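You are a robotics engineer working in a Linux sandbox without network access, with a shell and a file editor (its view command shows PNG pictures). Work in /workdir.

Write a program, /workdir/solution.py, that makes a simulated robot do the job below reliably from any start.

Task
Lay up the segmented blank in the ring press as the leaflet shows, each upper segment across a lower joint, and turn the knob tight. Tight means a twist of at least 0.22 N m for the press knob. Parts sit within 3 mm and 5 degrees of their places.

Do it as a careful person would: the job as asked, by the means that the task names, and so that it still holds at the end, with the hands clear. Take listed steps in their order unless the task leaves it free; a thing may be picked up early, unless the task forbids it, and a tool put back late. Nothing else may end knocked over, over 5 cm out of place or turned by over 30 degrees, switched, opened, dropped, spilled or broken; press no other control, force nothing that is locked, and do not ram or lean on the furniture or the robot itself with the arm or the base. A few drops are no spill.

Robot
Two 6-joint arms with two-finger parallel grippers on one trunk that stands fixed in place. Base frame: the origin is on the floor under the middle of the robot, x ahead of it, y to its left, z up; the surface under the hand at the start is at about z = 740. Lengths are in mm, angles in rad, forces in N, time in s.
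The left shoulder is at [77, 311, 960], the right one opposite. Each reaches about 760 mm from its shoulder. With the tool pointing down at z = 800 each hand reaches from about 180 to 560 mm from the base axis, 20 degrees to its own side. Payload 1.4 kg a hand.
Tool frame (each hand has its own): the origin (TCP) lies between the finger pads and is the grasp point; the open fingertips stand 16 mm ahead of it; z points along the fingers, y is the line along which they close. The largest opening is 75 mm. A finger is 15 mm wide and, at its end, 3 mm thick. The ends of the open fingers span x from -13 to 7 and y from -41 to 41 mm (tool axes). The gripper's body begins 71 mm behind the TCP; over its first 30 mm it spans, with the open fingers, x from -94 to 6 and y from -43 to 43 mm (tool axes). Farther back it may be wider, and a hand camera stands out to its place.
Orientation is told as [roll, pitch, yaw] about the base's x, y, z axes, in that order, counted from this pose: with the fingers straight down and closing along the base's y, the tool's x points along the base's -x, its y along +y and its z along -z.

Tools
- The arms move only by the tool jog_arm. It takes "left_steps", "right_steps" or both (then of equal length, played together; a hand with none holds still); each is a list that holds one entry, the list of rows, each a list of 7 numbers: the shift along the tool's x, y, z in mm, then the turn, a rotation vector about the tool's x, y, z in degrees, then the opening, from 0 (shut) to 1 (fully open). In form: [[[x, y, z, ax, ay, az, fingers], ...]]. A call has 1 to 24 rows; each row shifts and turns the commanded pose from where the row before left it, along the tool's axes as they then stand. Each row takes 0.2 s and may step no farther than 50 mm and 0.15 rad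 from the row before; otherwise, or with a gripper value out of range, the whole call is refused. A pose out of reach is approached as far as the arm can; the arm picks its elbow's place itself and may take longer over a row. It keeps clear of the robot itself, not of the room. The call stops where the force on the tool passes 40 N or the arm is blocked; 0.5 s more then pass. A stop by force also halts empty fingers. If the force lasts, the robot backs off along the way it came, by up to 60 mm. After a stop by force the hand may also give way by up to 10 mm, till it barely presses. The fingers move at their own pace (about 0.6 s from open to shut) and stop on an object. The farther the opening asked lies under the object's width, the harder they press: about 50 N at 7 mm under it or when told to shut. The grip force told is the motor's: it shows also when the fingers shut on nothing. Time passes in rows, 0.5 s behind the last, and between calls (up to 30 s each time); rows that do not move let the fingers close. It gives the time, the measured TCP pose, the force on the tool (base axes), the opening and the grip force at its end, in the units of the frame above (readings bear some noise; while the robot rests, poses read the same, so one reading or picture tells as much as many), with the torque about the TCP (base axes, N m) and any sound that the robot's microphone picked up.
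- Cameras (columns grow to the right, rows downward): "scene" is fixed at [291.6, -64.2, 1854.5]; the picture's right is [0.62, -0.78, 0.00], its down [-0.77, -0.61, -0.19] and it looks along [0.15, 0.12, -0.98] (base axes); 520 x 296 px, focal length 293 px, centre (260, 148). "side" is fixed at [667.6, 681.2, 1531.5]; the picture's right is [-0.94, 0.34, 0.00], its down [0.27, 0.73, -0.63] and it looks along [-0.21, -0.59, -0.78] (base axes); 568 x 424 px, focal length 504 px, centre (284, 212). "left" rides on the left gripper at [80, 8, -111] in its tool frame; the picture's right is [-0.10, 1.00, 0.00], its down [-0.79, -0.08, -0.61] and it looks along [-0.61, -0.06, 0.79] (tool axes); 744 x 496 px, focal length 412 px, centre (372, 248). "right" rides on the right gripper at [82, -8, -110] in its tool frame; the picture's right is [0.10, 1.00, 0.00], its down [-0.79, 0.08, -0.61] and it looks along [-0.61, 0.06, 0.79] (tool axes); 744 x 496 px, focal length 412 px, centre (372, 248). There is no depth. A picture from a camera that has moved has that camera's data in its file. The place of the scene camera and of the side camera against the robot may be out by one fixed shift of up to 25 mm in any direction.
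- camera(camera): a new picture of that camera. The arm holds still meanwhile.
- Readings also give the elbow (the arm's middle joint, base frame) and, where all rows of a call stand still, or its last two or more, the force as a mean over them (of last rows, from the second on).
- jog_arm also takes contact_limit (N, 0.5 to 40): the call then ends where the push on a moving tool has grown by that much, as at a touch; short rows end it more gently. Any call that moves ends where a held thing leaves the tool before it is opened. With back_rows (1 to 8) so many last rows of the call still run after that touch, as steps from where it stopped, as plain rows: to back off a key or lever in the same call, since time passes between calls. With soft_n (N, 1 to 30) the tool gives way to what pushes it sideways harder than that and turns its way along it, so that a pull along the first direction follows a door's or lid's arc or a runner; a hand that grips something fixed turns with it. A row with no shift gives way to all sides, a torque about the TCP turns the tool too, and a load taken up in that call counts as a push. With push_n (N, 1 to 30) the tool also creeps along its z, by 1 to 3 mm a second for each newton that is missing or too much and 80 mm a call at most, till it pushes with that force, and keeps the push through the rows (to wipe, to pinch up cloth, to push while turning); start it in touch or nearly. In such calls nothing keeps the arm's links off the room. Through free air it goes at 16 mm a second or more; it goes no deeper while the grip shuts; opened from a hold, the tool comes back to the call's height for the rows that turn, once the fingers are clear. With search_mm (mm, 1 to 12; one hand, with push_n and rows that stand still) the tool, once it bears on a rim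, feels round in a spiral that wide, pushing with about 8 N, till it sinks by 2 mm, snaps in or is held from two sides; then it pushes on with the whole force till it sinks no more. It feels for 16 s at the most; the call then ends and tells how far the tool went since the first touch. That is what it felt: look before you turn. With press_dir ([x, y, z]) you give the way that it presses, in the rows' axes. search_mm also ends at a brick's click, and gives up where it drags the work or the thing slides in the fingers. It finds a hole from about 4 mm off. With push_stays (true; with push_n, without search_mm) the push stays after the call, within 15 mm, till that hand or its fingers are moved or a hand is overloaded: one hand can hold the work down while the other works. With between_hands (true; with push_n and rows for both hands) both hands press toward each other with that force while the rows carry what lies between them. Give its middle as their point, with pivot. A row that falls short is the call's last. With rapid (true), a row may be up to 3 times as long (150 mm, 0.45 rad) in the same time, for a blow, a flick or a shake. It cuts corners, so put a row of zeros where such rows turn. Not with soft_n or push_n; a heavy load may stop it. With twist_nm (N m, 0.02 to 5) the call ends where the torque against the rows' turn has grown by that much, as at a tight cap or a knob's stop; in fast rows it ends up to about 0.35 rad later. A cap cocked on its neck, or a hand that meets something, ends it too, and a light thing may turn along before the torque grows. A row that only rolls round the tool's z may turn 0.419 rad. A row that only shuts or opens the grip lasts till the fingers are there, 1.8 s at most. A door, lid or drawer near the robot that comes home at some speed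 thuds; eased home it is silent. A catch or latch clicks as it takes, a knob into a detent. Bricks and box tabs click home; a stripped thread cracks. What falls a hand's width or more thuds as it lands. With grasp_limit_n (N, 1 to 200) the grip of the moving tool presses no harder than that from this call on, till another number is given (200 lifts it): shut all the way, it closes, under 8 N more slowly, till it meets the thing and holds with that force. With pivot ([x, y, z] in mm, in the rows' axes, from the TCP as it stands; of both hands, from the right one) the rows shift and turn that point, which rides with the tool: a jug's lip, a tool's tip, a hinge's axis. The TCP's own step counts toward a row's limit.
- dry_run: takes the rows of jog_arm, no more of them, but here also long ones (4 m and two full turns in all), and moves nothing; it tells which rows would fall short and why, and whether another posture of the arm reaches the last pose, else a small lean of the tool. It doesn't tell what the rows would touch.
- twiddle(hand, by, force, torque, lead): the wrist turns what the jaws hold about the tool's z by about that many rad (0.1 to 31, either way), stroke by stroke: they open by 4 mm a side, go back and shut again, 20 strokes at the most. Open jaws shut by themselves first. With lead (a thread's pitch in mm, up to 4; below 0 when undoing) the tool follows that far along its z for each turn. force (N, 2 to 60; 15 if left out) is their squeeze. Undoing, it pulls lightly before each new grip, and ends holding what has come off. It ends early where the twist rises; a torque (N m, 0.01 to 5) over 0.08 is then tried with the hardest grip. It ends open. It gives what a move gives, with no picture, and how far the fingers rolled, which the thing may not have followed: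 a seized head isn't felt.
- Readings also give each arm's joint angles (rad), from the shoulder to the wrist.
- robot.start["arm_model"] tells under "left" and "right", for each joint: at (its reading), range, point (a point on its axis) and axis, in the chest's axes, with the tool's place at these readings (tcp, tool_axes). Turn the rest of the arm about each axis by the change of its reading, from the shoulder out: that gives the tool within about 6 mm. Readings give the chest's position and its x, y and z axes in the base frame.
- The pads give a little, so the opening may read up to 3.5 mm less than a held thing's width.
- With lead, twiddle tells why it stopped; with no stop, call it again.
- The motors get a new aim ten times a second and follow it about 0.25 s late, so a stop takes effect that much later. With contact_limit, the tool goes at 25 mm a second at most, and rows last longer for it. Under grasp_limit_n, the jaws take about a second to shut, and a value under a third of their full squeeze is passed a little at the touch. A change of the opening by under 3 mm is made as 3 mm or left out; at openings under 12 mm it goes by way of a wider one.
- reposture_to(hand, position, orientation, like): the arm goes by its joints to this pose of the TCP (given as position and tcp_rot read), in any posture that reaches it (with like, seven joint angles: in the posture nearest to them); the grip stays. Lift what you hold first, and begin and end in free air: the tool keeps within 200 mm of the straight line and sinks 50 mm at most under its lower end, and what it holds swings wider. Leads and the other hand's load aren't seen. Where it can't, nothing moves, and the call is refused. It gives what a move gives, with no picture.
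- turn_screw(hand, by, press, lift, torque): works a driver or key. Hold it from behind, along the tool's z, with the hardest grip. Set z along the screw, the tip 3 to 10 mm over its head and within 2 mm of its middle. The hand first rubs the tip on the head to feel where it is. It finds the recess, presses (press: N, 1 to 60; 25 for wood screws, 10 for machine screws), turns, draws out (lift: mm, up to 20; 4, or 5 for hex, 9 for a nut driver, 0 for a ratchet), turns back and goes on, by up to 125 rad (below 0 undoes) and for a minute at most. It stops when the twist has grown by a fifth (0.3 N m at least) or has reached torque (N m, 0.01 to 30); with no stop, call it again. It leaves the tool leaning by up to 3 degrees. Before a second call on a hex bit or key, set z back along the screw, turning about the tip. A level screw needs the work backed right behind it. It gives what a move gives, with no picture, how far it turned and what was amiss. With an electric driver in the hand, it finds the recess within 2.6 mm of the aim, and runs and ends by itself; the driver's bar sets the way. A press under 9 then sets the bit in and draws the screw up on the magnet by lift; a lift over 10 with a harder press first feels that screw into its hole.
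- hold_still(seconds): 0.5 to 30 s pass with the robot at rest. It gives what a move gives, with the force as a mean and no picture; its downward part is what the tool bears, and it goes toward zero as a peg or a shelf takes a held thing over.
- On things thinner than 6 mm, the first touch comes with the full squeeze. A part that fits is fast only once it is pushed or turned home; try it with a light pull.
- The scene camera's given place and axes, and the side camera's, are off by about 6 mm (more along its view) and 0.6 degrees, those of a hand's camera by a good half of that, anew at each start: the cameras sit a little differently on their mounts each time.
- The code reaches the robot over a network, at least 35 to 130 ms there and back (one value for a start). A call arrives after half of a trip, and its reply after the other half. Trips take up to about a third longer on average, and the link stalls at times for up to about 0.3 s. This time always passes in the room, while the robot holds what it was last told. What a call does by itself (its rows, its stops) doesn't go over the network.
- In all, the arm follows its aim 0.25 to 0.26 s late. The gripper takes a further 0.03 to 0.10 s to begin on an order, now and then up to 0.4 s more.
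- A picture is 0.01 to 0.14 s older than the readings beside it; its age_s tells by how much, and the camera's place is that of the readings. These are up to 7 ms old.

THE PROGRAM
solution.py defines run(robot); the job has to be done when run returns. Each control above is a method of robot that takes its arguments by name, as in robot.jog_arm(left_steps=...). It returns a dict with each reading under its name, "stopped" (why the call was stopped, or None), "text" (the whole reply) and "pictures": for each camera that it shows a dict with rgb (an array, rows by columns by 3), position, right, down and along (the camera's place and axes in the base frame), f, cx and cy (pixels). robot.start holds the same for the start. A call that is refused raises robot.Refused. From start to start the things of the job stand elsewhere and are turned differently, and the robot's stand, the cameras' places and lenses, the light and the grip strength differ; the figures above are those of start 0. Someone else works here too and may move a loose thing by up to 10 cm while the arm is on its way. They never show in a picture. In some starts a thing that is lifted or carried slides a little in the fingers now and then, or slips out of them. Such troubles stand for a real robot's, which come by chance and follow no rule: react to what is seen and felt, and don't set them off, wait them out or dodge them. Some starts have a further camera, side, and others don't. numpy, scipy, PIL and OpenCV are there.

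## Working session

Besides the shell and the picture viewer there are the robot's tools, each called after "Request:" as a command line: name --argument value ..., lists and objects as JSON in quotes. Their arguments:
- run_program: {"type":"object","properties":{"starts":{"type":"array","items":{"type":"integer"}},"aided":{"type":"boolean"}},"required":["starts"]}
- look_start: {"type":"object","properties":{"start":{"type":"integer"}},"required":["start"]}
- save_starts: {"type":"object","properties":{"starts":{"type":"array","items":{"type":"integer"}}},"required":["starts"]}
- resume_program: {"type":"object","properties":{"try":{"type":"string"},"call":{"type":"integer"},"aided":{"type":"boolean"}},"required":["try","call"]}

Start 0 reads:
time: 0.0
left_position: [265.3, 458.3, 965.4]
left_tcp_rot: [0.0, 0.014, 0.009]
left_wrist_force: [-0.9, -0.1, -0.4]
left_moment: [0.02, 0.0, -0.03]
left_grip_width: 75.0
left_finger_force: 0.0
left_joint angles: [-0.564, 0.101, 0.0, 1.778, 1.272, 1.578, -0.555]
left_elbow: [100.0, 325.1, 1223.0]
right_position: [309.8, -118.6, 967.9]
right_tcp_rot: [0.009, 0.004, 0.016]
right_wrist_force: [0.0, 0.1, 0.7]
right_moment: [0.06, -0.04, -0.01]
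right_grip_width: 75.0
right_finger_force: 0.0
right_joint angles: [0.55, 0.281, 0.0, 1.553, 1.307, 1.562, 0.536]
right_elbow: [139.1, -251.0, 1214.2]
chest position: [-0.1, 0.0, 960.0]
chest axes: [[1.0, 0.0, 0.0], [0.0, 1.0, 0.0], [0.0, 0.0, 1.0]]
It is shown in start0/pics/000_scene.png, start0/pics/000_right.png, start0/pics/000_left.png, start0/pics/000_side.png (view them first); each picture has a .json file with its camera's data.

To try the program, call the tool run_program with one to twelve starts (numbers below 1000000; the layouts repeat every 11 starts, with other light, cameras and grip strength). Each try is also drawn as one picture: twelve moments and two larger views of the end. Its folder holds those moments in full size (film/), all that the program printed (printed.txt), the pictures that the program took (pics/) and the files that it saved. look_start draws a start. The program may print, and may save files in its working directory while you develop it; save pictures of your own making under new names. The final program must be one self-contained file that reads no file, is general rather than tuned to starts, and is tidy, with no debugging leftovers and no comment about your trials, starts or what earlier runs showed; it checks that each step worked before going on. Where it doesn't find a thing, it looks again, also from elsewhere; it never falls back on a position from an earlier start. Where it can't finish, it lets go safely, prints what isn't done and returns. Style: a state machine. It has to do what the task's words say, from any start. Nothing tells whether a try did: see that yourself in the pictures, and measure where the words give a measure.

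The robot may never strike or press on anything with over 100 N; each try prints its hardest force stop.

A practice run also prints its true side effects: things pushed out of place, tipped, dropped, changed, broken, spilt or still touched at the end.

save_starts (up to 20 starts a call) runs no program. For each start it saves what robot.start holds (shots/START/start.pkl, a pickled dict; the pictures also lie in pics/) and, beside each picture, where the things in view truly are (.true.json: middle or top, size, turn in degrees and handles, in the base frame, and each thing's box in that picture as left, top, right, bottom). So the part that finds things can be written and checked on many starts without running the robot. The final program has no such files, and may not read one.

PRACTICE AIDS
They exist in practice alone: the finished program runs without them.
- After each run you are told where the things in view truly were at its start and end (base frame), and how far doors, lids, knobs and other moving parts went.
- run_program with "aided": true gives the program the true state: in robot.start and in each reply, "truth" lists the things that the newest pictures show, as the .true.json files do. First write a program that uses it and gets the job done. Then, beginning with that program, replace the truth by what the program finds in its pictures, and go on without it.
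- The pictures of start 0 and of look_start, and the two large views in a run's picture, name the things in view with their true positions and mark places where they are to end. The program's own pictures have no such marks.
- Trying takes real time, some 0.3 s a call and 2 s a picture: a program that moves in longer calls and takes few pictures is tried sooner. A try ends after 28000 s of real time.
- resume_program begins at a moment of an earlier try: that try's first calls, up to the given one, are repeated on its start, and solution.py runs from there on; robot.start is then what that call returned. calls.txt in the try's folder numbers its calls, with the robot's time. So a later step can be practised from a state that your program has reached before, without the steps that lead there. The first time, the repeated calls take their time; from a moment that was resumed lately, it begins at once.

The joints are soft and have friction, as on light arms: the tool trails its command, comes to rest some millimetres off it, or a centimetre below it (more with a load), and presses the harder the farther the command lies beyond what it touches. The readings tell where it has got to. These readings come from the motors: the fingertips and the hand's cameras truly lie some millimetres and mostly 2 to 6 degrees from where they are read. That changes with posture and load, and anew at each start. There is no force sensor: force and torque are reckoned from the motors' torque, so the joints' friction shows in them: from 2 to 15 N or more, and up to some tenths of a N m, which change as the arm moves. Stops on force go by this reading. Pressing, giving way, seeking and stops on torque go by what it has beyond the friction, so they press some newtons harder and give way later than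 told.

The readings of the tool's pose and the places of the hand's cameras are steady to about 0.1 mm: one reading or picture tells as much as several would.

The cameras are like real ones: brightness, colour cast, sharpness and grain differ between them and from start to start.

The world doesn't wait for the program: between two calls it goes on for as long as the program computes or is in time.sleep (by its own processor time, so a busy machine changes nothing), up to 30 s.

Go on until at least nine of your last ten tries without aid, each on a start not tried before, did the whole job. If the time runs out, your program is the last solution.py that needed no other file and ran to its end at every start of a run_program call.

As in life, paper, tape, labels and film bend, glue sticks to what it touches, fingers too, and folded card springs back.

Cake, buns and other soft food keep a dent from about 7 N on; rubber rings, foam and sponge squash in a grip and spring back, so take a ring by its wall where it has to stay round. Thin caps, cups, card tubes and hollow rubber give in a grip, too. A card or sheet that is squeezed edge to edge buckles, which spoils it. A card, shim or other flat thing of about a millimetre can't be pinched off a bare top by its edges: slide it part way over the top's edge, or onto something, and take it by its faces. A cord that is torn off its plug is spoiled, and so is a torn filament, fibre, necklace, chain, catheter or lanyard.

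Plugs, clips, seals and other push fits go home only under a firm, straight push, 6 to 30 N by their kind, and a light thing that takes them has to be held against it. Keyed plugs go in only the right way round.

```bash
cd /workdir; ls -laR . | head -50; for f in start0/pics/*.json; do echo $f; cat $f; echo; done; nproc; python3 -V
```

```text
.:
total 16
drwxr-xr-x  4 agent agent 4096 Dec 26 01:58 .
drwxr-xr-x 22 root  root  4096 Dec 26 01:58 ..
drwxr-xr-x  2 agent agent 4096 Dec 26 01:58 pics
drwxr-xr-x  3 agent agent 4096 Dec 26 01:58 start0

./pics:
total 8
drwxr-xr-x 2 agent agent 4096 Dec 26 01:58 .
drwxr-xr-x 4 agent agent 4096 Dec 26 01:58 ..

./start0:
total 12
drwxr-xr-x 3 agent agent 4096 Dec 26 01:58 .
drwxr-xr-x 4 agent agent 4096 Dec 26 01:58 ..
drwxr-xr-x 2 agent agent 4096 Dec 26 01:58 pics

./start0/pics:
total 1620
drwxr-xr-x 2 agent agent   4096 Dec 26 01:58 .
drwxr-xr-x 3 agent agent   4096 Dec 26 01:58 ..
-rw-r--r-- 1 agent agent    197 Jan  1  1970 000_left.json
-rw-r--r-- 1 agent agent 398838 Jan  1  1970 000_left.png
-rw-r--r-- 1 agent agent    196 Jan  1  1970 000_right.json
-rw-r--r-- 1 agent agent 541730 Jan  1  1970 000_right.png
-rw-r--r-- 1 agent agent    195 Jan  1  1970 000_scene.json
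-rw-r--r-- 1 agent agent 280950 Jan  1  1970 000_scene.png
-rw-r--r-- 1 agent agent    195 Jan  1  1970 000_side.json
-rw-r--r-- 1 agent agent 403934 Jan  1  1970 000_side.png
start0/pics/000_left.json
{"position": [186.7, 465.0, 1076.3], "right": [0.088, 0.9961, -0.0031], "down": [0.7955, -0.0683, 0.6021], "along": [0.5995, -0.0555, -0.7984], "f": 411.6, "cx": 372.0, "cy": 248.0, "age_s": 0.037}
start0/pics/000_right.json
{"position": [229.1, -128.6, 1077.0], "right": [-0.113, 0.9936, 0.0082], "down": [0.7873, 0.0846, 0.6108], "along": [0.6062, 0.0754, -0.7918], "f": 411.6, "cx": 372.0, "cy": 248.0, "age_s": 0.048}
start0/pics/000_scene.json
{"position": [291.6, -64.2, 1854.5], "right": [0.6212, -0.7837, 0.0], "down": [-0.7701, -0.6104, -0.1852], "along": [0.1452, 0.1151, -0.9827], "f": 292.9, "cx": 260.0, "cy": 148.0, "age_s": 0.04}
start0/pics/000_side.json
{"position": [667.6, 681.2, 1531.5], "right": [-0.9397, 0.3419, 0.0], "down": [0.2662, 0.7315, -0.6277], "along": [-0.2146, -0.5899, -0.7784], "f": 503.6, "cx": 284.0, "cy": 212.0, "age_s": 0.05}
2
Python 3.13.15
```

View /workdir/start0/pics/000_scene.png

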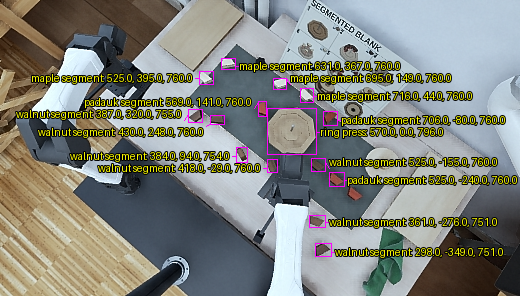

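View /workdir/start0/pics/000_right.png

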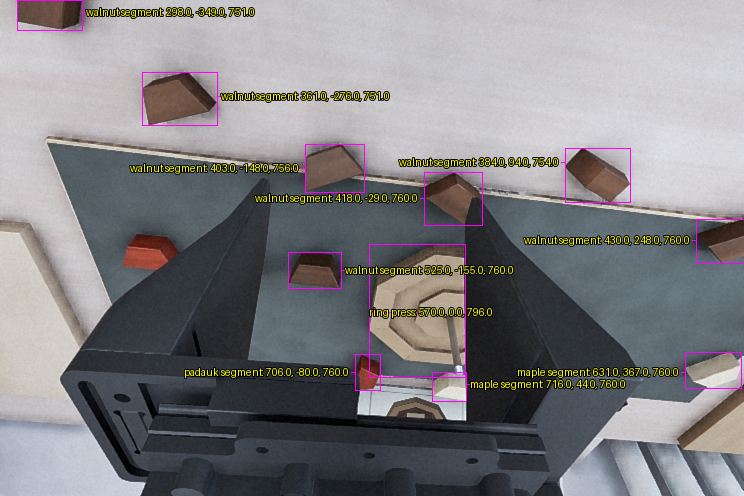

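View /workdir/start0/pics/000_left.png

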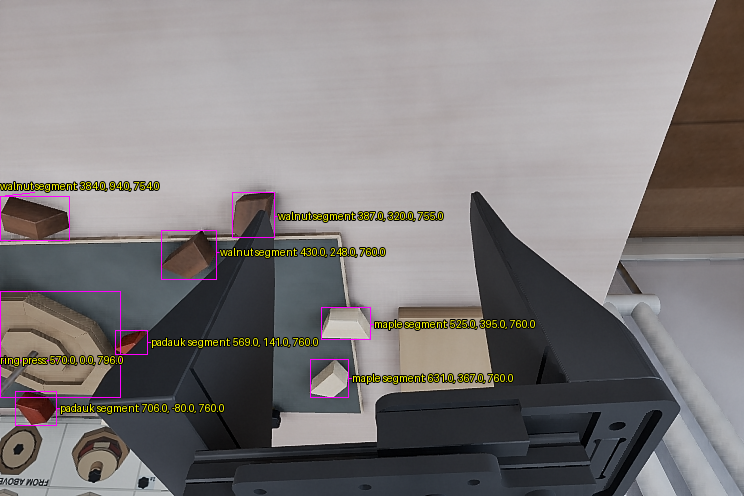

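View /workdir/start0/pics/000_side.png

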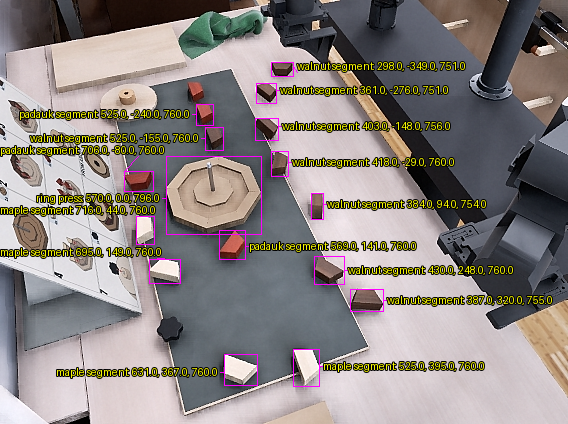

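Request:
save_starts --starts '[0,1,2,3,4,5,6,7,8,9,10,11,12,13,14,15,16,17,18,19]'

```text
shots/0: start.pkl, pics/000_scene.true.json, pics/000_right.true.json, pics/000_left.true.json, pics/000_side.true.json
shots/1: start.pkl, pics/000_scene.true.json, pics/000_right.true.json, pics/000_left.true.json, pics/000_side.true.json
shots/2: start.pkl, pics/000_scene.true.json, pics/000_right.true.json, pics/000_left.true.json, pics/000_side.true.json
shots/3: start.pkl, pics/000_scene.true.json, pics/000_right.true.json, pics/000_left.true.json, pics/000_side.true.json
shots/4: start.pkl, pics/000_scene.true.json, pics/000_right.true.json, pics/000_left.true.json, pics/000_side.true.json
shots/5: start.pkl, pics/000_scene.true.json, pics/000_right.true.json, pics/000_left.true.json, pics/000_side.true.json
shots/6: start.pkl, pics/000_scene.true.json, pics/000_right.true.json, pics/000_left.true.json, pics/000_side.true.json
shots/7: start.pkl, pics/000_scene.true.json, pics/000_right.true.json, pics/000_left.true.json, pics/000_side.true.json
shots/8: start.pkl, pics/000_scene.true.json, pics/000_right.true.json, pics/000_left.true.json, pics/000_side.true.json
shots/9: start.pkl, pics/000_scene.true.json, pics/000_right.true.json, pics/000_left.true.json, pics/000_side.true.json
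shots/10: start.pkl, pics/000_scene.true.json, pics/000_right.true.json, pics/000_left.true.json, pics/000_side.true.json
shots/11: start.pkl, pics/000_scene.true.json, pics/000_right.true.json, pics/000_left.true.json, pics/000_side.true.json
shots/12: start.pkl, pics/000_scene.true.json, pics/000_right.true.json, pics/000_left.true.json, pics/000_side.true.json
shots/13: start.pkl, pics/000_scene.true.json, pics/000_right.true.json, pics/000_left.true.json, pics/000_side.true.json
shots/14: start.pkl, pics/000_scene.true.json, pics/000_right.true.json, pics/000_left.true.json, pics/000_side.true.json
shots/15: start.pkl, pics/000_scene.true.json, pics/000_right.true.json, pics/000_left.true.json, pics/000_side.true.json
shots/16: start.pkl, pics/000_scene.true.json, pics/000_right.true.json, pics/000_left.true.json, pics/000_side.true.json
shots/17: start.pkl, pics/000_scene.true.json, pics/000_right.true.json, pics/000_left.true.json, pics/000_side.true.json
shots/18: start.pkl, pics/000_scene.true.json, pics/000_right.true.json, pics/000_left.true.json, pics/000_side.true.json
shots/19: start.pkl, pics/000_scene.true.json, pics/000_right.true.json, pics/000_left.true.json, pics/000_side.true.json
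```

```bash
cd /workdir; ls shots/0 shots/0/pics; python3 -c "
import pickle,json
d=pickle.load(open('shots/0/start.pkl','rb'))
for k,v in d.items():
    if k=='pictures':
        for c,p in v.items(): print(c,{a:(b if a!='rgb' else b.shape) for a,b in p.items()})
    else: print(k,':',v)
"; cat shots/0/pics/000_side.true.json; python3 -c "import cv2,scipy,numpy;print(cv2.__version__,scipy.__version__,numpy.__version__)"; pip list 2>/dev/null; free -g
```

```text
shots/0:
pics
start.pkl

shots/0/pics:
000_left.json
000_left.png
000_left.true.json
000_right.json
000_right.png
000_right.true.json
000_scene.json
000_scene.png
000_scene.true.json
000_side.json
000_side.png
000_side.true.json
stopped : None
text : time: 0.0
left_position: [265.3, 458.3, 965.4]
left_tcp_rot: [0.0, 0.014, 0.009]
left_wrist_force: [-0.9, -0.1, -0.4]
left_moment: [0.02, 0.0, -0.03]
left_grip_width: 75.0
left_finger_force: 0.0
left_joint angles: [-0.564, 0.101, 0.0, 1.778, 1.272, 1.578, -0.555]
left_elbow: [100.0, 325.1, 1223.0]
right_position: [309.8, -118.6, 967.9]
right_tcp_rot: [0.009, 0.004, 0.016]
right_wrist_force: [0.0, 0.1, 0.7]
right_moment: [0.06, -0.04, -0.01]
right_grip_width: 75.0
right_finger_force: 0.0
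right_joint angles: [0.55, 0.281, 0.0, 1.553, 1.307, 1.562, 0.536]
right_elbow: [139.1, -251.0, 1214.2]
chest position: [-0.1, 0.0, 960.0]
chest axes: [[1.0, 0.0, 0.0], [0.0, 1.0, 0.0], [0.0, 0.0, 1.0]]
time : 0.0
left_position : [265.3, 458.3, 965.4]
left_tcp_rot : [0.0, 0.014, 0.009]
left_wrist_force : [-0.9, -0.1, -0.4]
left_moment : [0.02, 0.0, -0.03]
left_grip_width : 75.0
left_finger_force : 0.0
left_joint angles : [-0.564, 0.101, 0.0, 1.778, 1.272, 1.578, -0.555]
left_elbow : [100.0, 325.1, 1223.0]
right_position : [309.8, -118.6, 967.9]
right_tcp_rot : [0.009, 0.004, 0.016]
right_wrist_force : [0.0, 0.1, 0.7]
right_moment : [0.06, -0.04, -0.01]
right_grip_width : 75.0
right_finger_force : 0.0
right_joint angles : [0.55, 0.281, 0.0, 1.553, 1.307, 1.562, 0.536]
right_elbow : [139.1, -251.0, 1214.2]
chest position : [-0.1, 0.0, 960.0]
chest axes : [[1.0, 0.0, 0.0], [0.0, 1.0, 0.0], [0.0, 0.0, 1.0]]
scene {'position': array([ 291.6,  -64.2, 1854.5]), 'right': array([ 0.6212, -0.7837,  0.    ]), 'down': array([-0.7701, -0.6104, -0.1852]), 'along': array([ 0.1452,  0.1151, -0.9827]), 'f': 292.9, 'cx': 260.0, 'cy': 148.0, 'age_s': 0.04, 'rgb': (296, 520, 3)}
right {'position': array([ 229.1, -128.6, 1077. ]), 'right': array([-0.113 ,  0.9936,  0.0082]), 'down': array([0.7873, 0.0846, 0.6108]), 'along': array([ 0.6062,  0.0754, -0.7918]), 'f': 411.6, 'cx': 372.0, 'cy': 248.0, 'age_s': 0.048, 'rgb': (496, 744, 3)}
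left {'position': array([ 186.7,  465. , 1076.3]), 'right': array([ 0.088 ,  0.9961, -0.0031]), 'down': array([ 0.7955, -0.0683,  0.6021]), 'along': array([ 0.5995, -0.0555, -0.7984]), 'f': 411.6, 'cx': 372.0, 'cy': 248.0, 'age_s': 0.037, 'rgb': (496, 744, 3)}
side {'position': array([ 667.6,  681.2, 1531.5]), 'right': array([-0.9397,  0.3419,  0.    ]), 'down': array([ 0.2662,  0.7315, -0.6277]), 'along': array([-0.2146, -0.5899, -0.7784]), 'f': 503.6, 'cx': 284.0, 'cy': 212.0, 'age_s': 0.05, 'rgb': (424, 568, 3)}
arm_model : {'left': {'at': [-0.56339, 0.1021, 0.0, 1.77867, 1.27287, 1.57743, -0.55432], 'range': [[-2.58309, 3.01942], [-1.53589, 2.05949], [0.0, 0.0], [0.03491, 3.05433], [-1.53589, 1.53589], [0.03491, 3.10669], [-2.05949, 2.05949]], 'point': [[60.0, 300.0, -40.9], [76.9, 310.7, 0.0], [76.9, 310.7, 0.0], [99.7, 325.0, 262.6], [312.4, 459.4, 245.0], [345.0, 480.0, 170.6], [311.1, 458.9, 135.7]], 'axis': [[0.0, 0.0, -1.0], [-0.5341, 0.8454, 0.0], [0.0, 0.0, 0.0], [-0.5341, 0.8454, 0.0], [-0.5341, 0.8454, 0.0], [0.8454, 0.534, -0.012], [0.0137, 0.0008, 0.9999]], 'slides': [False, False, False, False, False, False, False], 'tcp': [265.3, 458.4, 5.4], 'tool_axes': [[-0.9999, -0.0091, 0.0137], [-0.0091, 1.0, -0.0007], [-0.0137, -0.0008, -0.9999]]}, 'right': {'at': [0.55048, 0.28082, 0.0, 1.55264, 1.30638, 1.56172, 0.53529], 'range': [[-2.58309, 3.01942], [-1.53589, 2.05949], [0.0, 0.0], [0.03491, 3.05433], [-1.53589, 1.53589], [0.03491, 3.10669], [-2.05949, 2.05949]], 'point': [[60.0, -300.0, -40.9], [77.0, -289.5, 0.0], [77.0, -289.5, 0.0], [139.4, -251.3, 253.7], [354.3, -119.3, 248.0], [388.1, -98.6, 174.1], [354.3, -119.0, 138.7]], 'axis': [[0.0, 0.0, 1.0], [-0.5231, 0.8523, 0.0], [0.0, 0.0, 0.0], [-0.5231, 0.8523, 0.0], [-0.5231, 0.8523, 0.0], [-0.8523, -0.5231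, -0.0017], [-0.0033, 0.0087, -1.0]], 'slides': [False, False, False, False, False, False, False], 'tcp': [309.9, -118.5, 7.8], 'tool_axes': [[-0.9999, -0.0152, 0.0032], [-0.0152, 0.9998, 0.0087], [-0.0033, 0.0087, -1.0]]}}
{"time_s": 0.0, "things": [{"name": "ring press", "centre": [570.0, 0.0, 796.0], "size": [176.0, 176.0, 94.0], "yaw": -90.0, "tilt": 0, "foot_top_z": [749.0, 843.0], "box": [166, 156, 261, 234]}, {"name": "walnut segment", "centre": [418.0, -29.0, 760.0], "size": [54.0, 28.0, 22.0], "yaw": -120.0, "tilt": 0, "foot_top_z": [749.0, 771.0], "box": [271, 151, 288, 176]}, {"name": "walnut segment", "centre": [384.0, 94.0, 754.0], "size": [54.0, 28.0, 22.0], "yaw": 68.0, "tilt": 90, "foot_top_z": [740.0, 768.0], "box": [311, 193, 323, 219]}, {"name": "walnut segment", "centre": [387.0, 320.0, 755.0], "size": [54.0, 28.0, 22.0], "yaw": -19.0, "tilt": 11, "foot_top_z": [738.0, 771.0], "box": [350, 289, 383, 311]}, {"name": "walnut segment", "centre": [430.0, 248.0, 760.0], "size": [54.0, 28.0, 22.0], "yaw": 124.0, "tilt": 0, "foot_top_z": [749.0, 771.0], "box": [314, 256, 344, 284]}, {"name": "walnut segment", "centre": [525.0, -155.0, 760.0], "size": [54.0, 28.0, 22.0], "yaw": -90.0, "tilt": 0, "foot_top_z": [749.0, 771.0], "box": [205, 127, 223, 150]}, {"name": "walnut segment", "centre": [403.0, -148.0, 756.0], "size": [54.0, 28.0, 22.0], "yaw": -67.0, "tilt": 19, "foot_top_z": [738.0, 775.0], "box": [255, 118, 278, 140]}, {"name": "walnut segment", "centre": [361.0, -276.0, 751.0], "size": [54.0, 28.0, 22.0], "yaw": -70.0, "tilt": 0, "foot_top_z": [740.0, 762.0], "box": [256, 83, 276, 103]}, {"name": "walnut segment", "centre": [298.0, -349.0, 751.0], "size": [54.0, 28.0, 22.0], "yaw": 155.0, "tilt": 0, "foot_top_z": [740.0, 762.0], "box": [271, 62, 293,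 76]}, {"name": "maple segment", "centre": [716.0, 44.0, 760.0], "size": [54.0, 28.0, 22.0], "yaw": -98.0, "tilt": 0, "foot_top_z": [749.0, 771.0], "box": [136, 216, 154, 244]}, {"name": "maple segment", "centre": [695.0, 149.0, 760.0], "size": [54.0, 28.0, 22.0], "yaw": -34.0, "tilt": 0, "foot_top_z": [749.0, 771.0], "box": [149, 259, 180, 283]}, {"name": "maple segment", "centre": [525.0, 395.0, 760.0], "size": [54.0, 28.0, 22.0], "yaw": -92.0, "tilt": 0, "foot_top_z": [749.0, 771.0], "box": [293, 349, 319, 386]}, {"name": "maple segment", "centre": [631.0, 367.0, 760.0], "size": [54.0, 28.0, 22.0], "yaw": 140.0, "tilt": 0, "foot_top_z": [749.0, 771.0], "box": [224, 354, 257, 385]}, {"name": "padauk segment", "centre": [569.0, 141.0, 760.0], "size": [54.0, 28.0, 22.0], "yaw": -138.0, "tilt": 0, "foot_top_z": [749.0, 771.0], "box": [219, 230, 245, 259]}, {"name": "padauk segment", "centre": [706.0, -80.0, 760.0], "size": [54.0, 28.0, 22.0], "yaw": 172.0, "tilt": 0, "foot_top_z": [749.0, 771.0], "box": [124, 171, 153, 191]}, {"name": "padauk segment", "centre": [525.0, -240.0, 760.0], "size": [54.0, 28.0, 22.0], "yaw": -90.0, "tilt": 0, "foot_top_z": [749.0, 771.0], "box": [196, 104, 213, 125]}]}4.12.0 1.16.1 2.3.5
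               total        used        free      shared  buff/cache   available
Mem:               3           0           3           0           0           3
Swap:              0           0           0
```

```bash
cd /workdir; mkdir -p tmp; cat > tmp/mont.py <<'E'
import sys,cv2,numpy as np
def mont(files,out,cols,scale=1.0):
    ims=[cv2.imread(f) for f in files]
    ims=[i for i in ims if i is not None]
    ims=[cv2.resize(i,None,fx=scale,fy=scale,interpolation=cv2.INTER_CUBIC if scale>1 else cv2.INTER_AREA) for i in ims]
    h=max(i.shape[0] for i in ims);w=max(i.shape[1] for i in ims)
    rows=(len(ims)+cols-1)//cols
    M=np.zeros((rows*h,cols*w,3),np.uint8)
    for k,i in enumerate(ims):
        M[(k//cols)*h:(k//cols)*h+i.shape[0],(k%cols)*w:(k%cols)*w+i.shape[1]]=i
    cv2.imwrite(out,M)
if __name__=='__main__':
    mont(sys.argv[4:],sys.argv[1],int(sys.argv[2]),float(sys.argv[3]))
E
python3 tmp/mont.py tmp/m.png 3 1 $(for i in 0 1 2 3 4 5 6 7 8 9 10 11; do echo shots/$i/pics/000_scene.png; done); for i in $(seq 0 19); do echo $i $(ls shots/$i/pics | grep png); done
python3 tmp/mont.py tmp/m2.png 1 3 shots/0/pics/000_side.png
```

```text
0 000_left.png 000_right.png 000_scene.png 000_side.png
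1 000_left.png 000_right.png 000_scene.png 000_side.png
2 000_left.png 000_right.png 000_scene.png 000_side.png
3 000_left.png 000_right.png 000_scene.png 000_side.png
4 000_left.png 000_right.png 000_scene.png 000_side.png
5 000_left.png 000_right.png 000_scene.png 000_side.png
6 000_left.png 000_right.png 000_scene.png 000_side.png
7 000_left.png 000_right.png 000_scene.png 000_side.png
8 000_left.png 000_right.png 000_scene.png 000_side.png
9 000_left.png 000_right.png 000_scene.png 000_side.png
10 000_left.png 000_right.png 000_scene.png 000_side.png
11 000_left.png 000_right.png 000_scene.png 000_side.png
12 000_left.png 000_right.png 000_scene.png 000_side.png
13 000_left.png 000_right.png 000_scene.png 000_side.png
14 000_left.png 000_right.png 000_scene.png 000_side.png
15 000_left.png 000_right.png 000_scene.png 000_side.png
16 000_left.png 000_right.png 000_scene.png 000_side.png
17 000_left.png 000_right.png 000_scene.png 000_side.png
18 000_left.png 000_right.png 000_scene.png 000_side.png
19 000_left.png 000_right.png 000_scene.png 000_side.png
```

View /workdir/tmp/m.png

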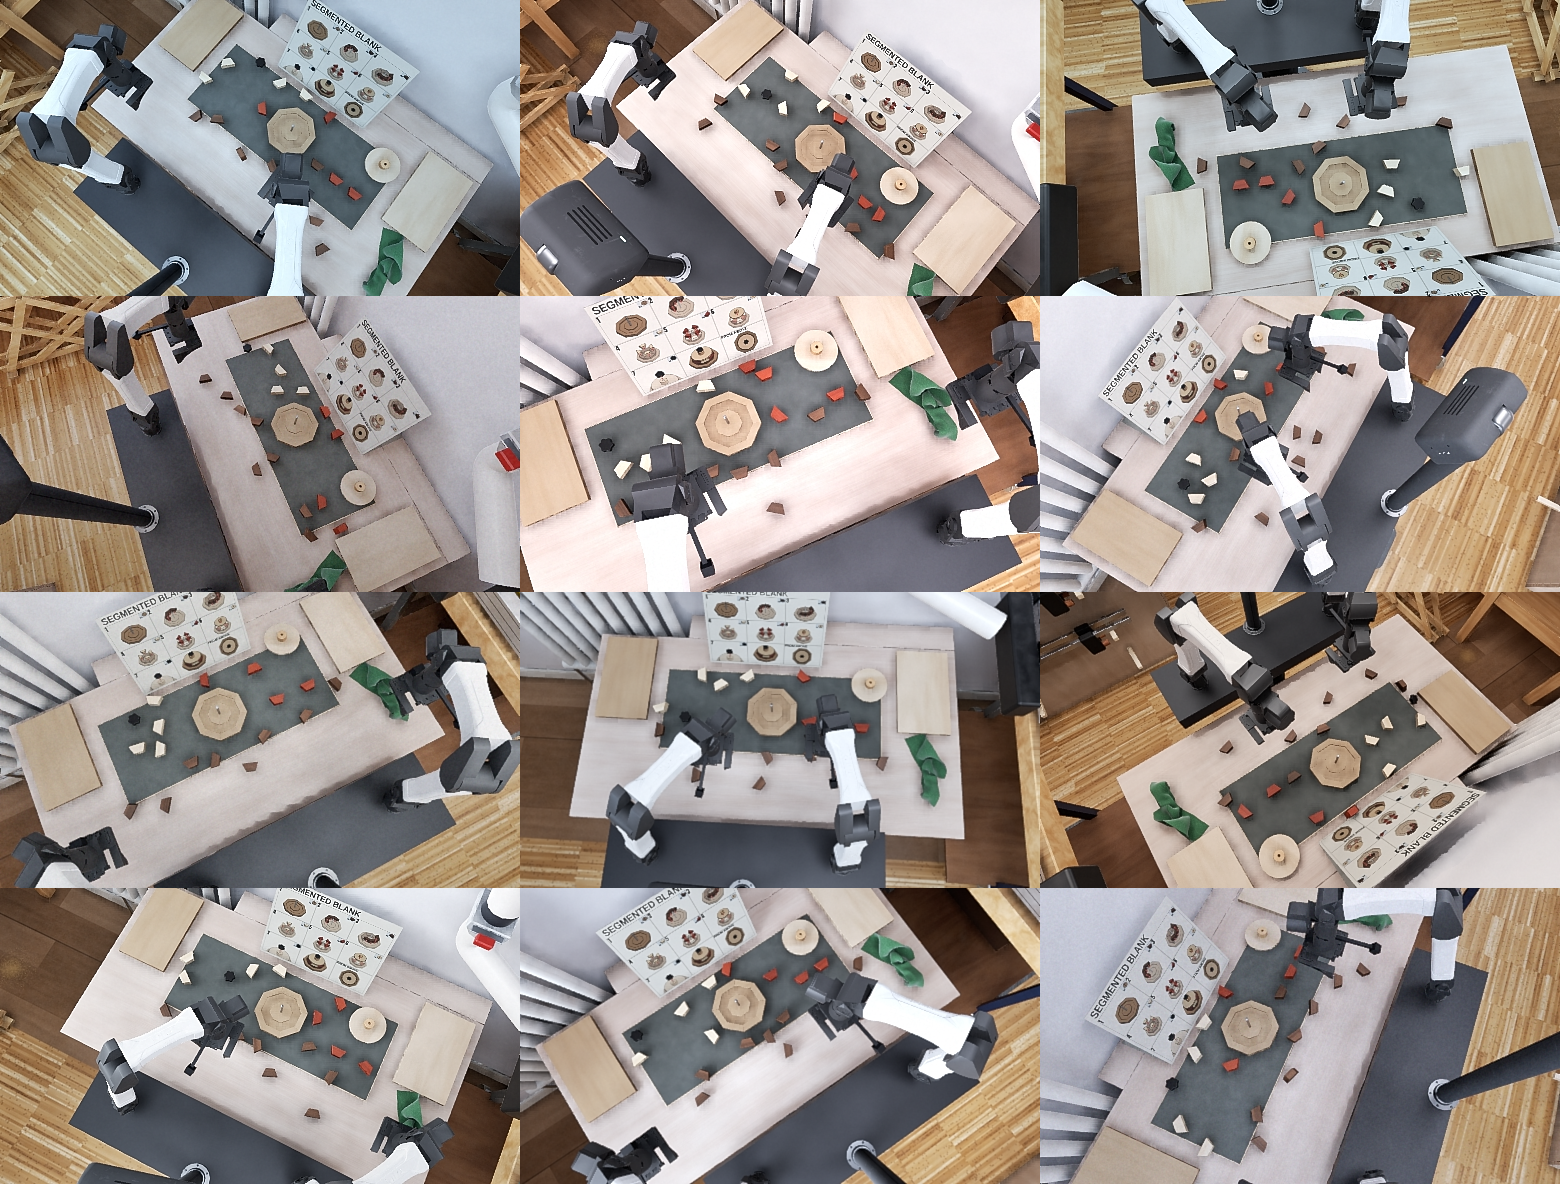

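View /workdir/tmp/m2.png

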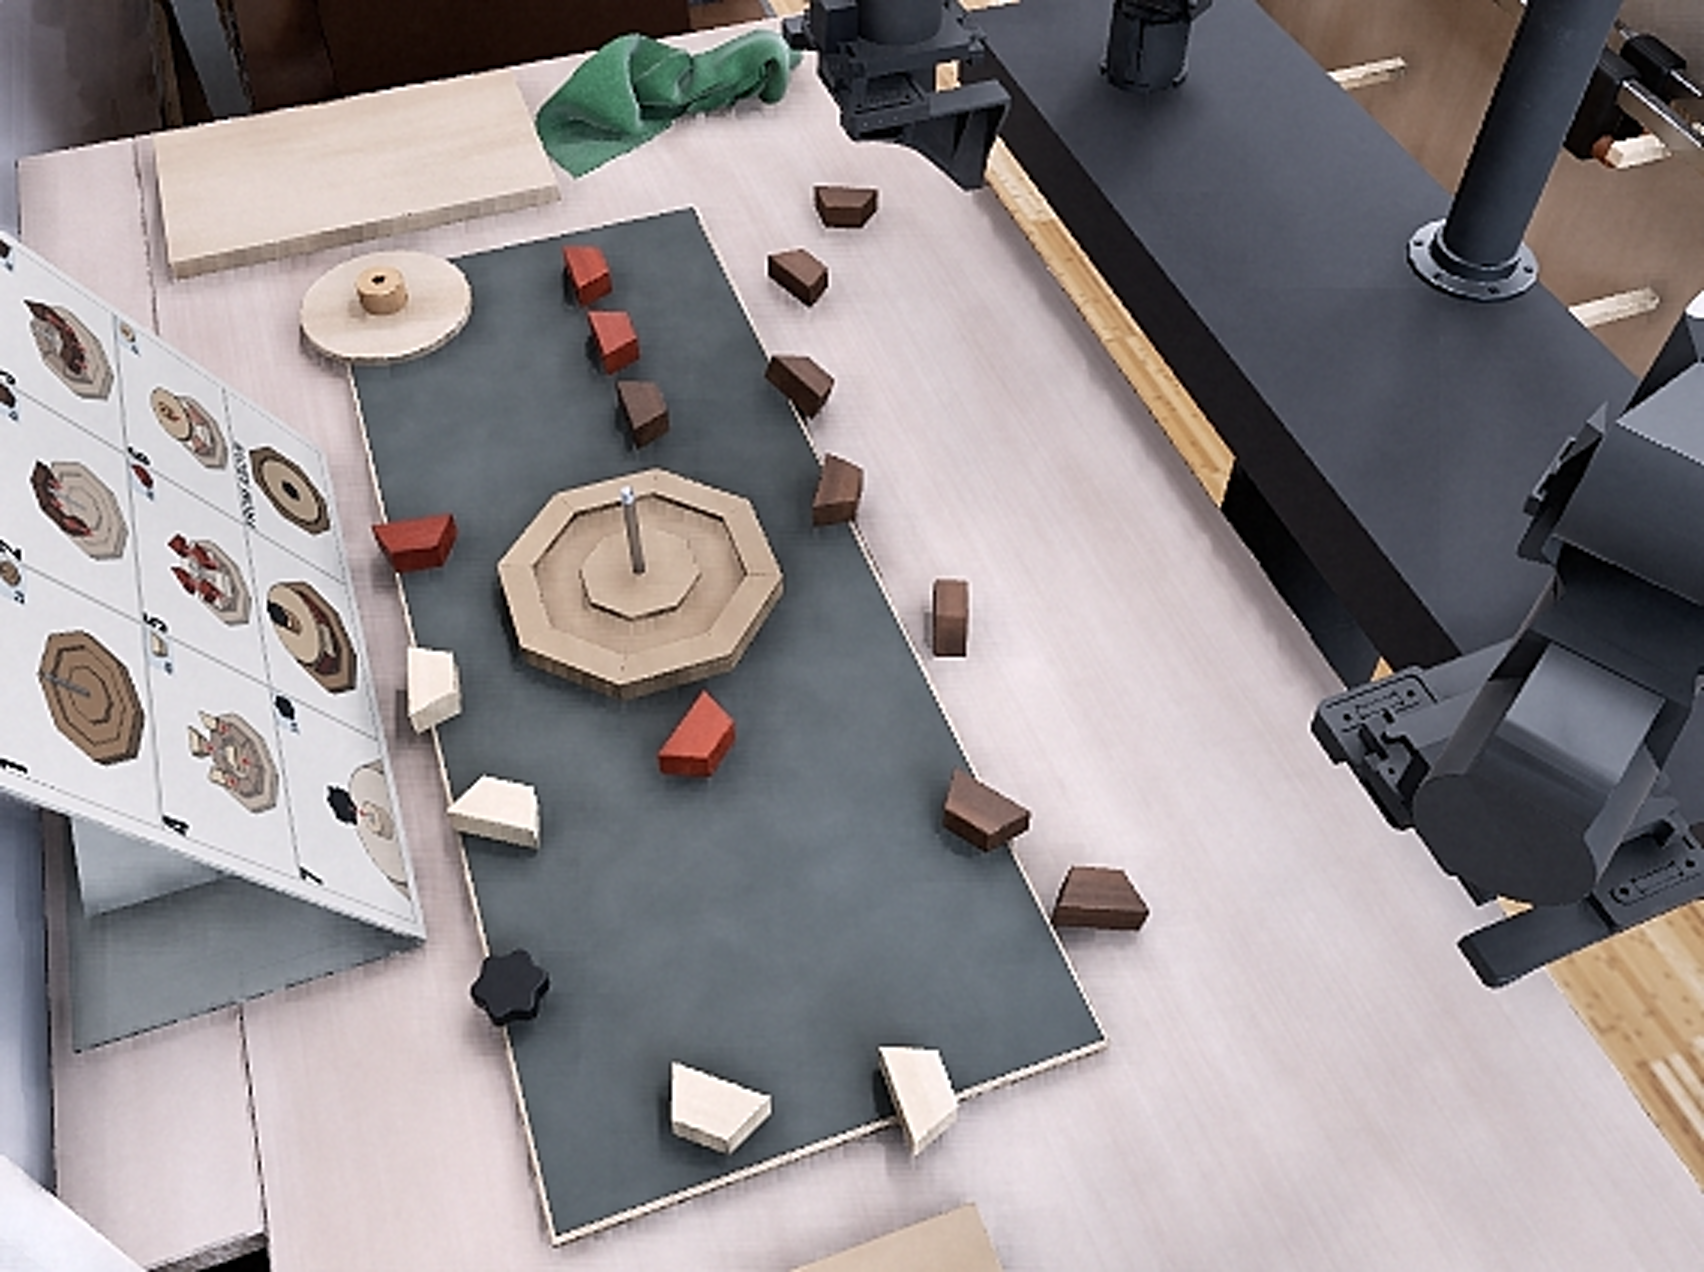

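```bash
cd /workdir; python3 - <<'E'
import json,glob,pickle
for s in range(0,13):
    T={}
    for f in glob.glob(f'shots/{s}/pics/*.true.json'):
        for t in json.load(open(f))['things']:
            T[(t['name'],tuple(t['centre']))]=t
    d=pickle.load(open(f'shots/{s}/start.pkl','rb'))
    print('==',s,len(T),d['left_position'],d['right_position'],d['chest position'], d['arm_model']['left']['point'][0])
    print('  '+'; '.join(f"{k[0][:3]} {int(k[1][0])},{int(k[1][1])},{int(k[1][2])} y{int(t['yaw'])}"+(f" t{t['tilt']}" if t['tilt'] else '') for k,t in sorted(T.items())))
E
python3 tmp/mont.py tmp/m.png 3 1 $(for i in 1 2 3 4 5 6 7 8 9 ; do echo shots/$i/pics/000_side.png; done)
```

```text
== 0 16 [265.3, 458.3, 965.4] [309.8, -118.6, 967.9] [-0.1, 0.0, 960.0] [60.0, 300.0, -40.9]
  map 525,395,760 y-92; map 631,367,760 y140; map 695,149,760 y-34; map 716,44,760 y-98; pad 525,-240,760 y-90; pad 569,141,760 y-138; pad 706,-80,760 y172; rin 570,0,796 y-90; wal 298,-349,751 y155; wal 361,-276,751 y-70; wal 384,94,754 y68 t90; wal 387,320,755 y-19 t11; wal 403,-148,756 y-67 t19; wal 418,-29,760 y-120; wal 430,248,760 y124; wal 525,-155,760 y-90
== 1 16 [267.8, 454.1, 966.0] [345.5, -193.3, 967.8] [-0.0, 0.0, 960.0] [60.0, 300.0, -40.9]
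  map 541,320,760 y79; map 586,164,760 y-131; map 700,68,760 y175; map 703,237,760 y-80; pad 530,-280,760 y-89; pad 574,-185,760 y-1; pad 702,-13,760 y-71; rin 570,-40,796 y-89; wal 345,334,751 y164; wal 346,-60,751 y62; wal 363,-195,751 y63; wal 427,14,760 y-18; wal 441,-307,760 y132; wal 446,357,760 y-75; wal 455,92,760 y-78; wal 466,-446,759 y-134 t19
== 2 16 [325.6, 224.0, 967.4] [318.3, -94.0, 968.0] [-0.1, -0.0, 959.9] [60.0, 300.0, -40.9]
  map 533,323,760 y82; map 589,551,759 y93 t19; map 615,291,760 y-116; map 703,241,760 y140; pad 528,-94,760 y-90; pad 593,-27,760 y141; pad 707,53,760 y-1; rin 573,146,796 y-90; wal 308,68,751 y148; wal 321,398,751 y90; wal 366,194,751 y132; wal 418,531,760 y-115; wal 439,91,760 y-58; wal 445,-301,751 y171; wal 461,-153,760 y56; wal 495,20,760 y-157
== 3 16 [231.9, 499.1, 965.0] [285.4, -421.7, 965.1] [-0.0, 0.1, 960.1] [60.0, 300.0, -40.9]
  map 566,319,760 y162; map 614,398,760 y-74; map 614,520,760 y108; map 664,275,760 y159; pad 535,-168,760 y68; pad 707,50,760 y-175; pad 711,153,760 y89; rin 570,150,796 y-90; wal 307,490,751 y171; wal 358,38,751 y-94; wal 366,379,751 y154; wal 395,295,755 y126 t23; wal 433,56,760 y-41; wal 433,218,760 y-33; wal 444,-257,758 y-65 t24; wal 463,-176,760 y-80
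== 4 16 [320.4, 230.1, 1012.1] [287.3, -426.9, 1000.2] [-0.0, -0.1, 960.1] [60.0, 300.0, -40.9]
  map 555,367,760 y148; map 565,436,760 y124; map 579,284,760 y-141; map 699,129,760 y73; pad 532,-31,760 y-156; pad 661,-46,760 y-90; pad 703,-9,760 y-91; rin 567,110,796 y-90; wal 289,78,751 y56; wal 403,371,756 y92 t28; wal 418,30,760 y177; wal 418,133,760 y-96; wal 453,208,760 y-90; wal 455,474,760 y-168; wal 487,-138,760 y-85; wal 496,-285,760 y-171
== 5 16 [313.0, 110.3, 968.6] [361.2, -208.7, 967.5] [0.2, -0.1, 959.9] [60.0, 300.0, -40.9]
  map 536,207,760 y-122; map 544,285,760 y-151; map 627,168,760 y9; map 660,-195,760 y-157; pad 531,-301,760 y21; pad 693,24,760 y-100; pad 707,-121,760 y-180; rin 570,-50,796 y-90; wal 284,-115,751 y-78; wal 300,-7,751 y5; wal 302,-426,751 y102; wal 312,232,751 y-9; wal 360,-97,751 y-65; wal 445,-434,760 y11; wal 482,358,758 y-122 t23; wal 510,86,760 y-76
== 6 16 [248.2, 480.8, 965.6] [274.6, -447.1, 965.4] [0.0, -0.1, 960.0] [60.0, 300.0, -40.9]
  map 544,280,760 y-27; map 579,347,760 y-97; map 620,257,760 y149; map 714,235,760 y-118; pad 527,-153,760 y-101; pad 671,-130,760 y88; pad 706,47,760 y164; rin 570,50,796 y-90; wal 357,35,751 y-109; wal 369,340,751 y147; wal 403,448,757 y128 t14; wal 428,130,760 y-31; wal 432,-53,760 y119; wal 434,-214,760 y118; wal 455,205,760 y-90; wal 493,-369,755 y21 t14
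== 7 16 [317.7, 109.2, 967.9] [357.4, -226.4, 967.8] [0.1, 0.1, 960.3] [60.0, 300.0, -40.9]
  map 562,356,759 y-76 t17; map 664,148,760 y126; map 700,218,760 y-174; map 702,46,760 y-49; pad 536,-188,760 y-72; pad 604,-251,760 y150; pad 711,-155,760 y-133; rin 570,-50,796 y-90; wal 305,-24,751 y-35; wal 325,202,751 y-1; wal 360,-296,751 y40; wal 402,-44,757 y29 t13; wal 405,-446,758 y162 t14; wal 415,-191,760 y-146; wal 480,-198,760 y-79; wal 480,348,760 y-2
== 8 16 [308.0, 131.3, 968.3] [366.0, -208.6, 967.7] [0.1, 0.0, 960.0] [60.0, 300.0, -40.9]
  map 557,204,760 y-18; map 578,111,760 y39; map 621,323,760 y140; map 698,91,760 y-76; pad 525,-290,760 y-90; pad 689,-217,760 y80; pad 740,-106,754 y-91 t90; rin 570,-50,796 y-90; wal 294,-342,751 y107; wal 339,91,751 y126; wal 348,303,751 y25; wal 393,-122,751 y110; wal 434,-9,760 y-101; wal 459,374,754 y-4 t90; wal 464,-441,760 y102; wal 525,-205,760 y-90
== 9 16 [311.4, 113.2, 992.1] [263.0, -460.3, 965.5] [-0.1, -0.2, 959.9] [60.0, 300.0, -40.9]
  map 530,370,760 y-129; map 604,395,760 y-32; map 667,165,760 y177; map 714,70,760 y79; pad 525,-240,760 y-90; pad 608,-126,760 y18; pad 693,-179,760 y40; rin 570,0,796 y-90; wal 298,-251,751 y106; wal 358,-58,751 y113; wal 391,375,755 y-131 t13; wal 416,270,760 y-69; wal 424,23,760 y30; wal 424,101,760 y113; wal 437,-253,760 y170; wal 500,-140,760 y123
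== 10 16 [266.8, 457.3, 964.6] [295.7, -152.6, 967.9] [-0.2, 0.1, 960.1] [60.0, 300.0, -40.9]
  map 532,184,760 y7; map 609,438,760 y95; map 667,222,760 y-72; map 695,89,760 y-84; pad 525,-190,760 y-90; pad 595,-105,760 y-90; pad 705,14,760 y140; rin 570,50,796 y-90; wal 307,-265,751 y67; wal 343,-4,751 y-26; wal 374,334,751 y97; wal 418,26,760 y172; wal 437,284,760 y37; wal 444,99,760 y66; wal 446,-56,760 y-83; wal 460,-388,751 y144
== 11 16 [264.0, 457.2, 965.2] [366.8, -209.1, 967.6] [0.1, 0.0, 960.0] [60.0, 300.0, -40.9]
  map 525,395,760 y-92; map 631,367,760 y140; map 695,149,760 y-34; map 716,44,760 y-98; pad 525,-240,760 y-90; pad 569,141,760 y-138; pad 706,-80,760 y172; rin 570,0,796 y-90; wal 298,-349,751 y155; wal 361,-276,751 y-70; wal 384,94,754 y68 t90; wal 387,320,755 y-19 t11; wal 403,-148,756 y-67 t19; wal 418,-29,760 y-120; wal 430,248,760 y124; wal 525,-155,760 y-90
== 12 16 [270.2, 456.4, 965.3] [347.0, -190.4, 967.9] [0.1, 0.0, 960.1] [60.0, 300.0, -40.9]
  map 541,320,760 y79; map 586,164,760 y-131; map 700,68,760 y175; map 703,237,760 y-80; pad 530,-280,760 y-89; pad 574,-185,760 y-1; pad 702,-13,760 y-71; rin 570,-40,796 y-89; wal 345,334,751 y164; wal 346,-60,751 y62; wal 363,-195,751 y63; wal 427,14,760 y-18; wal 441,-307,760 y132; wal 446,357,760 y-75; wal 455,92,760 y-78; wal 466,-446,759 y-134 t19
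```

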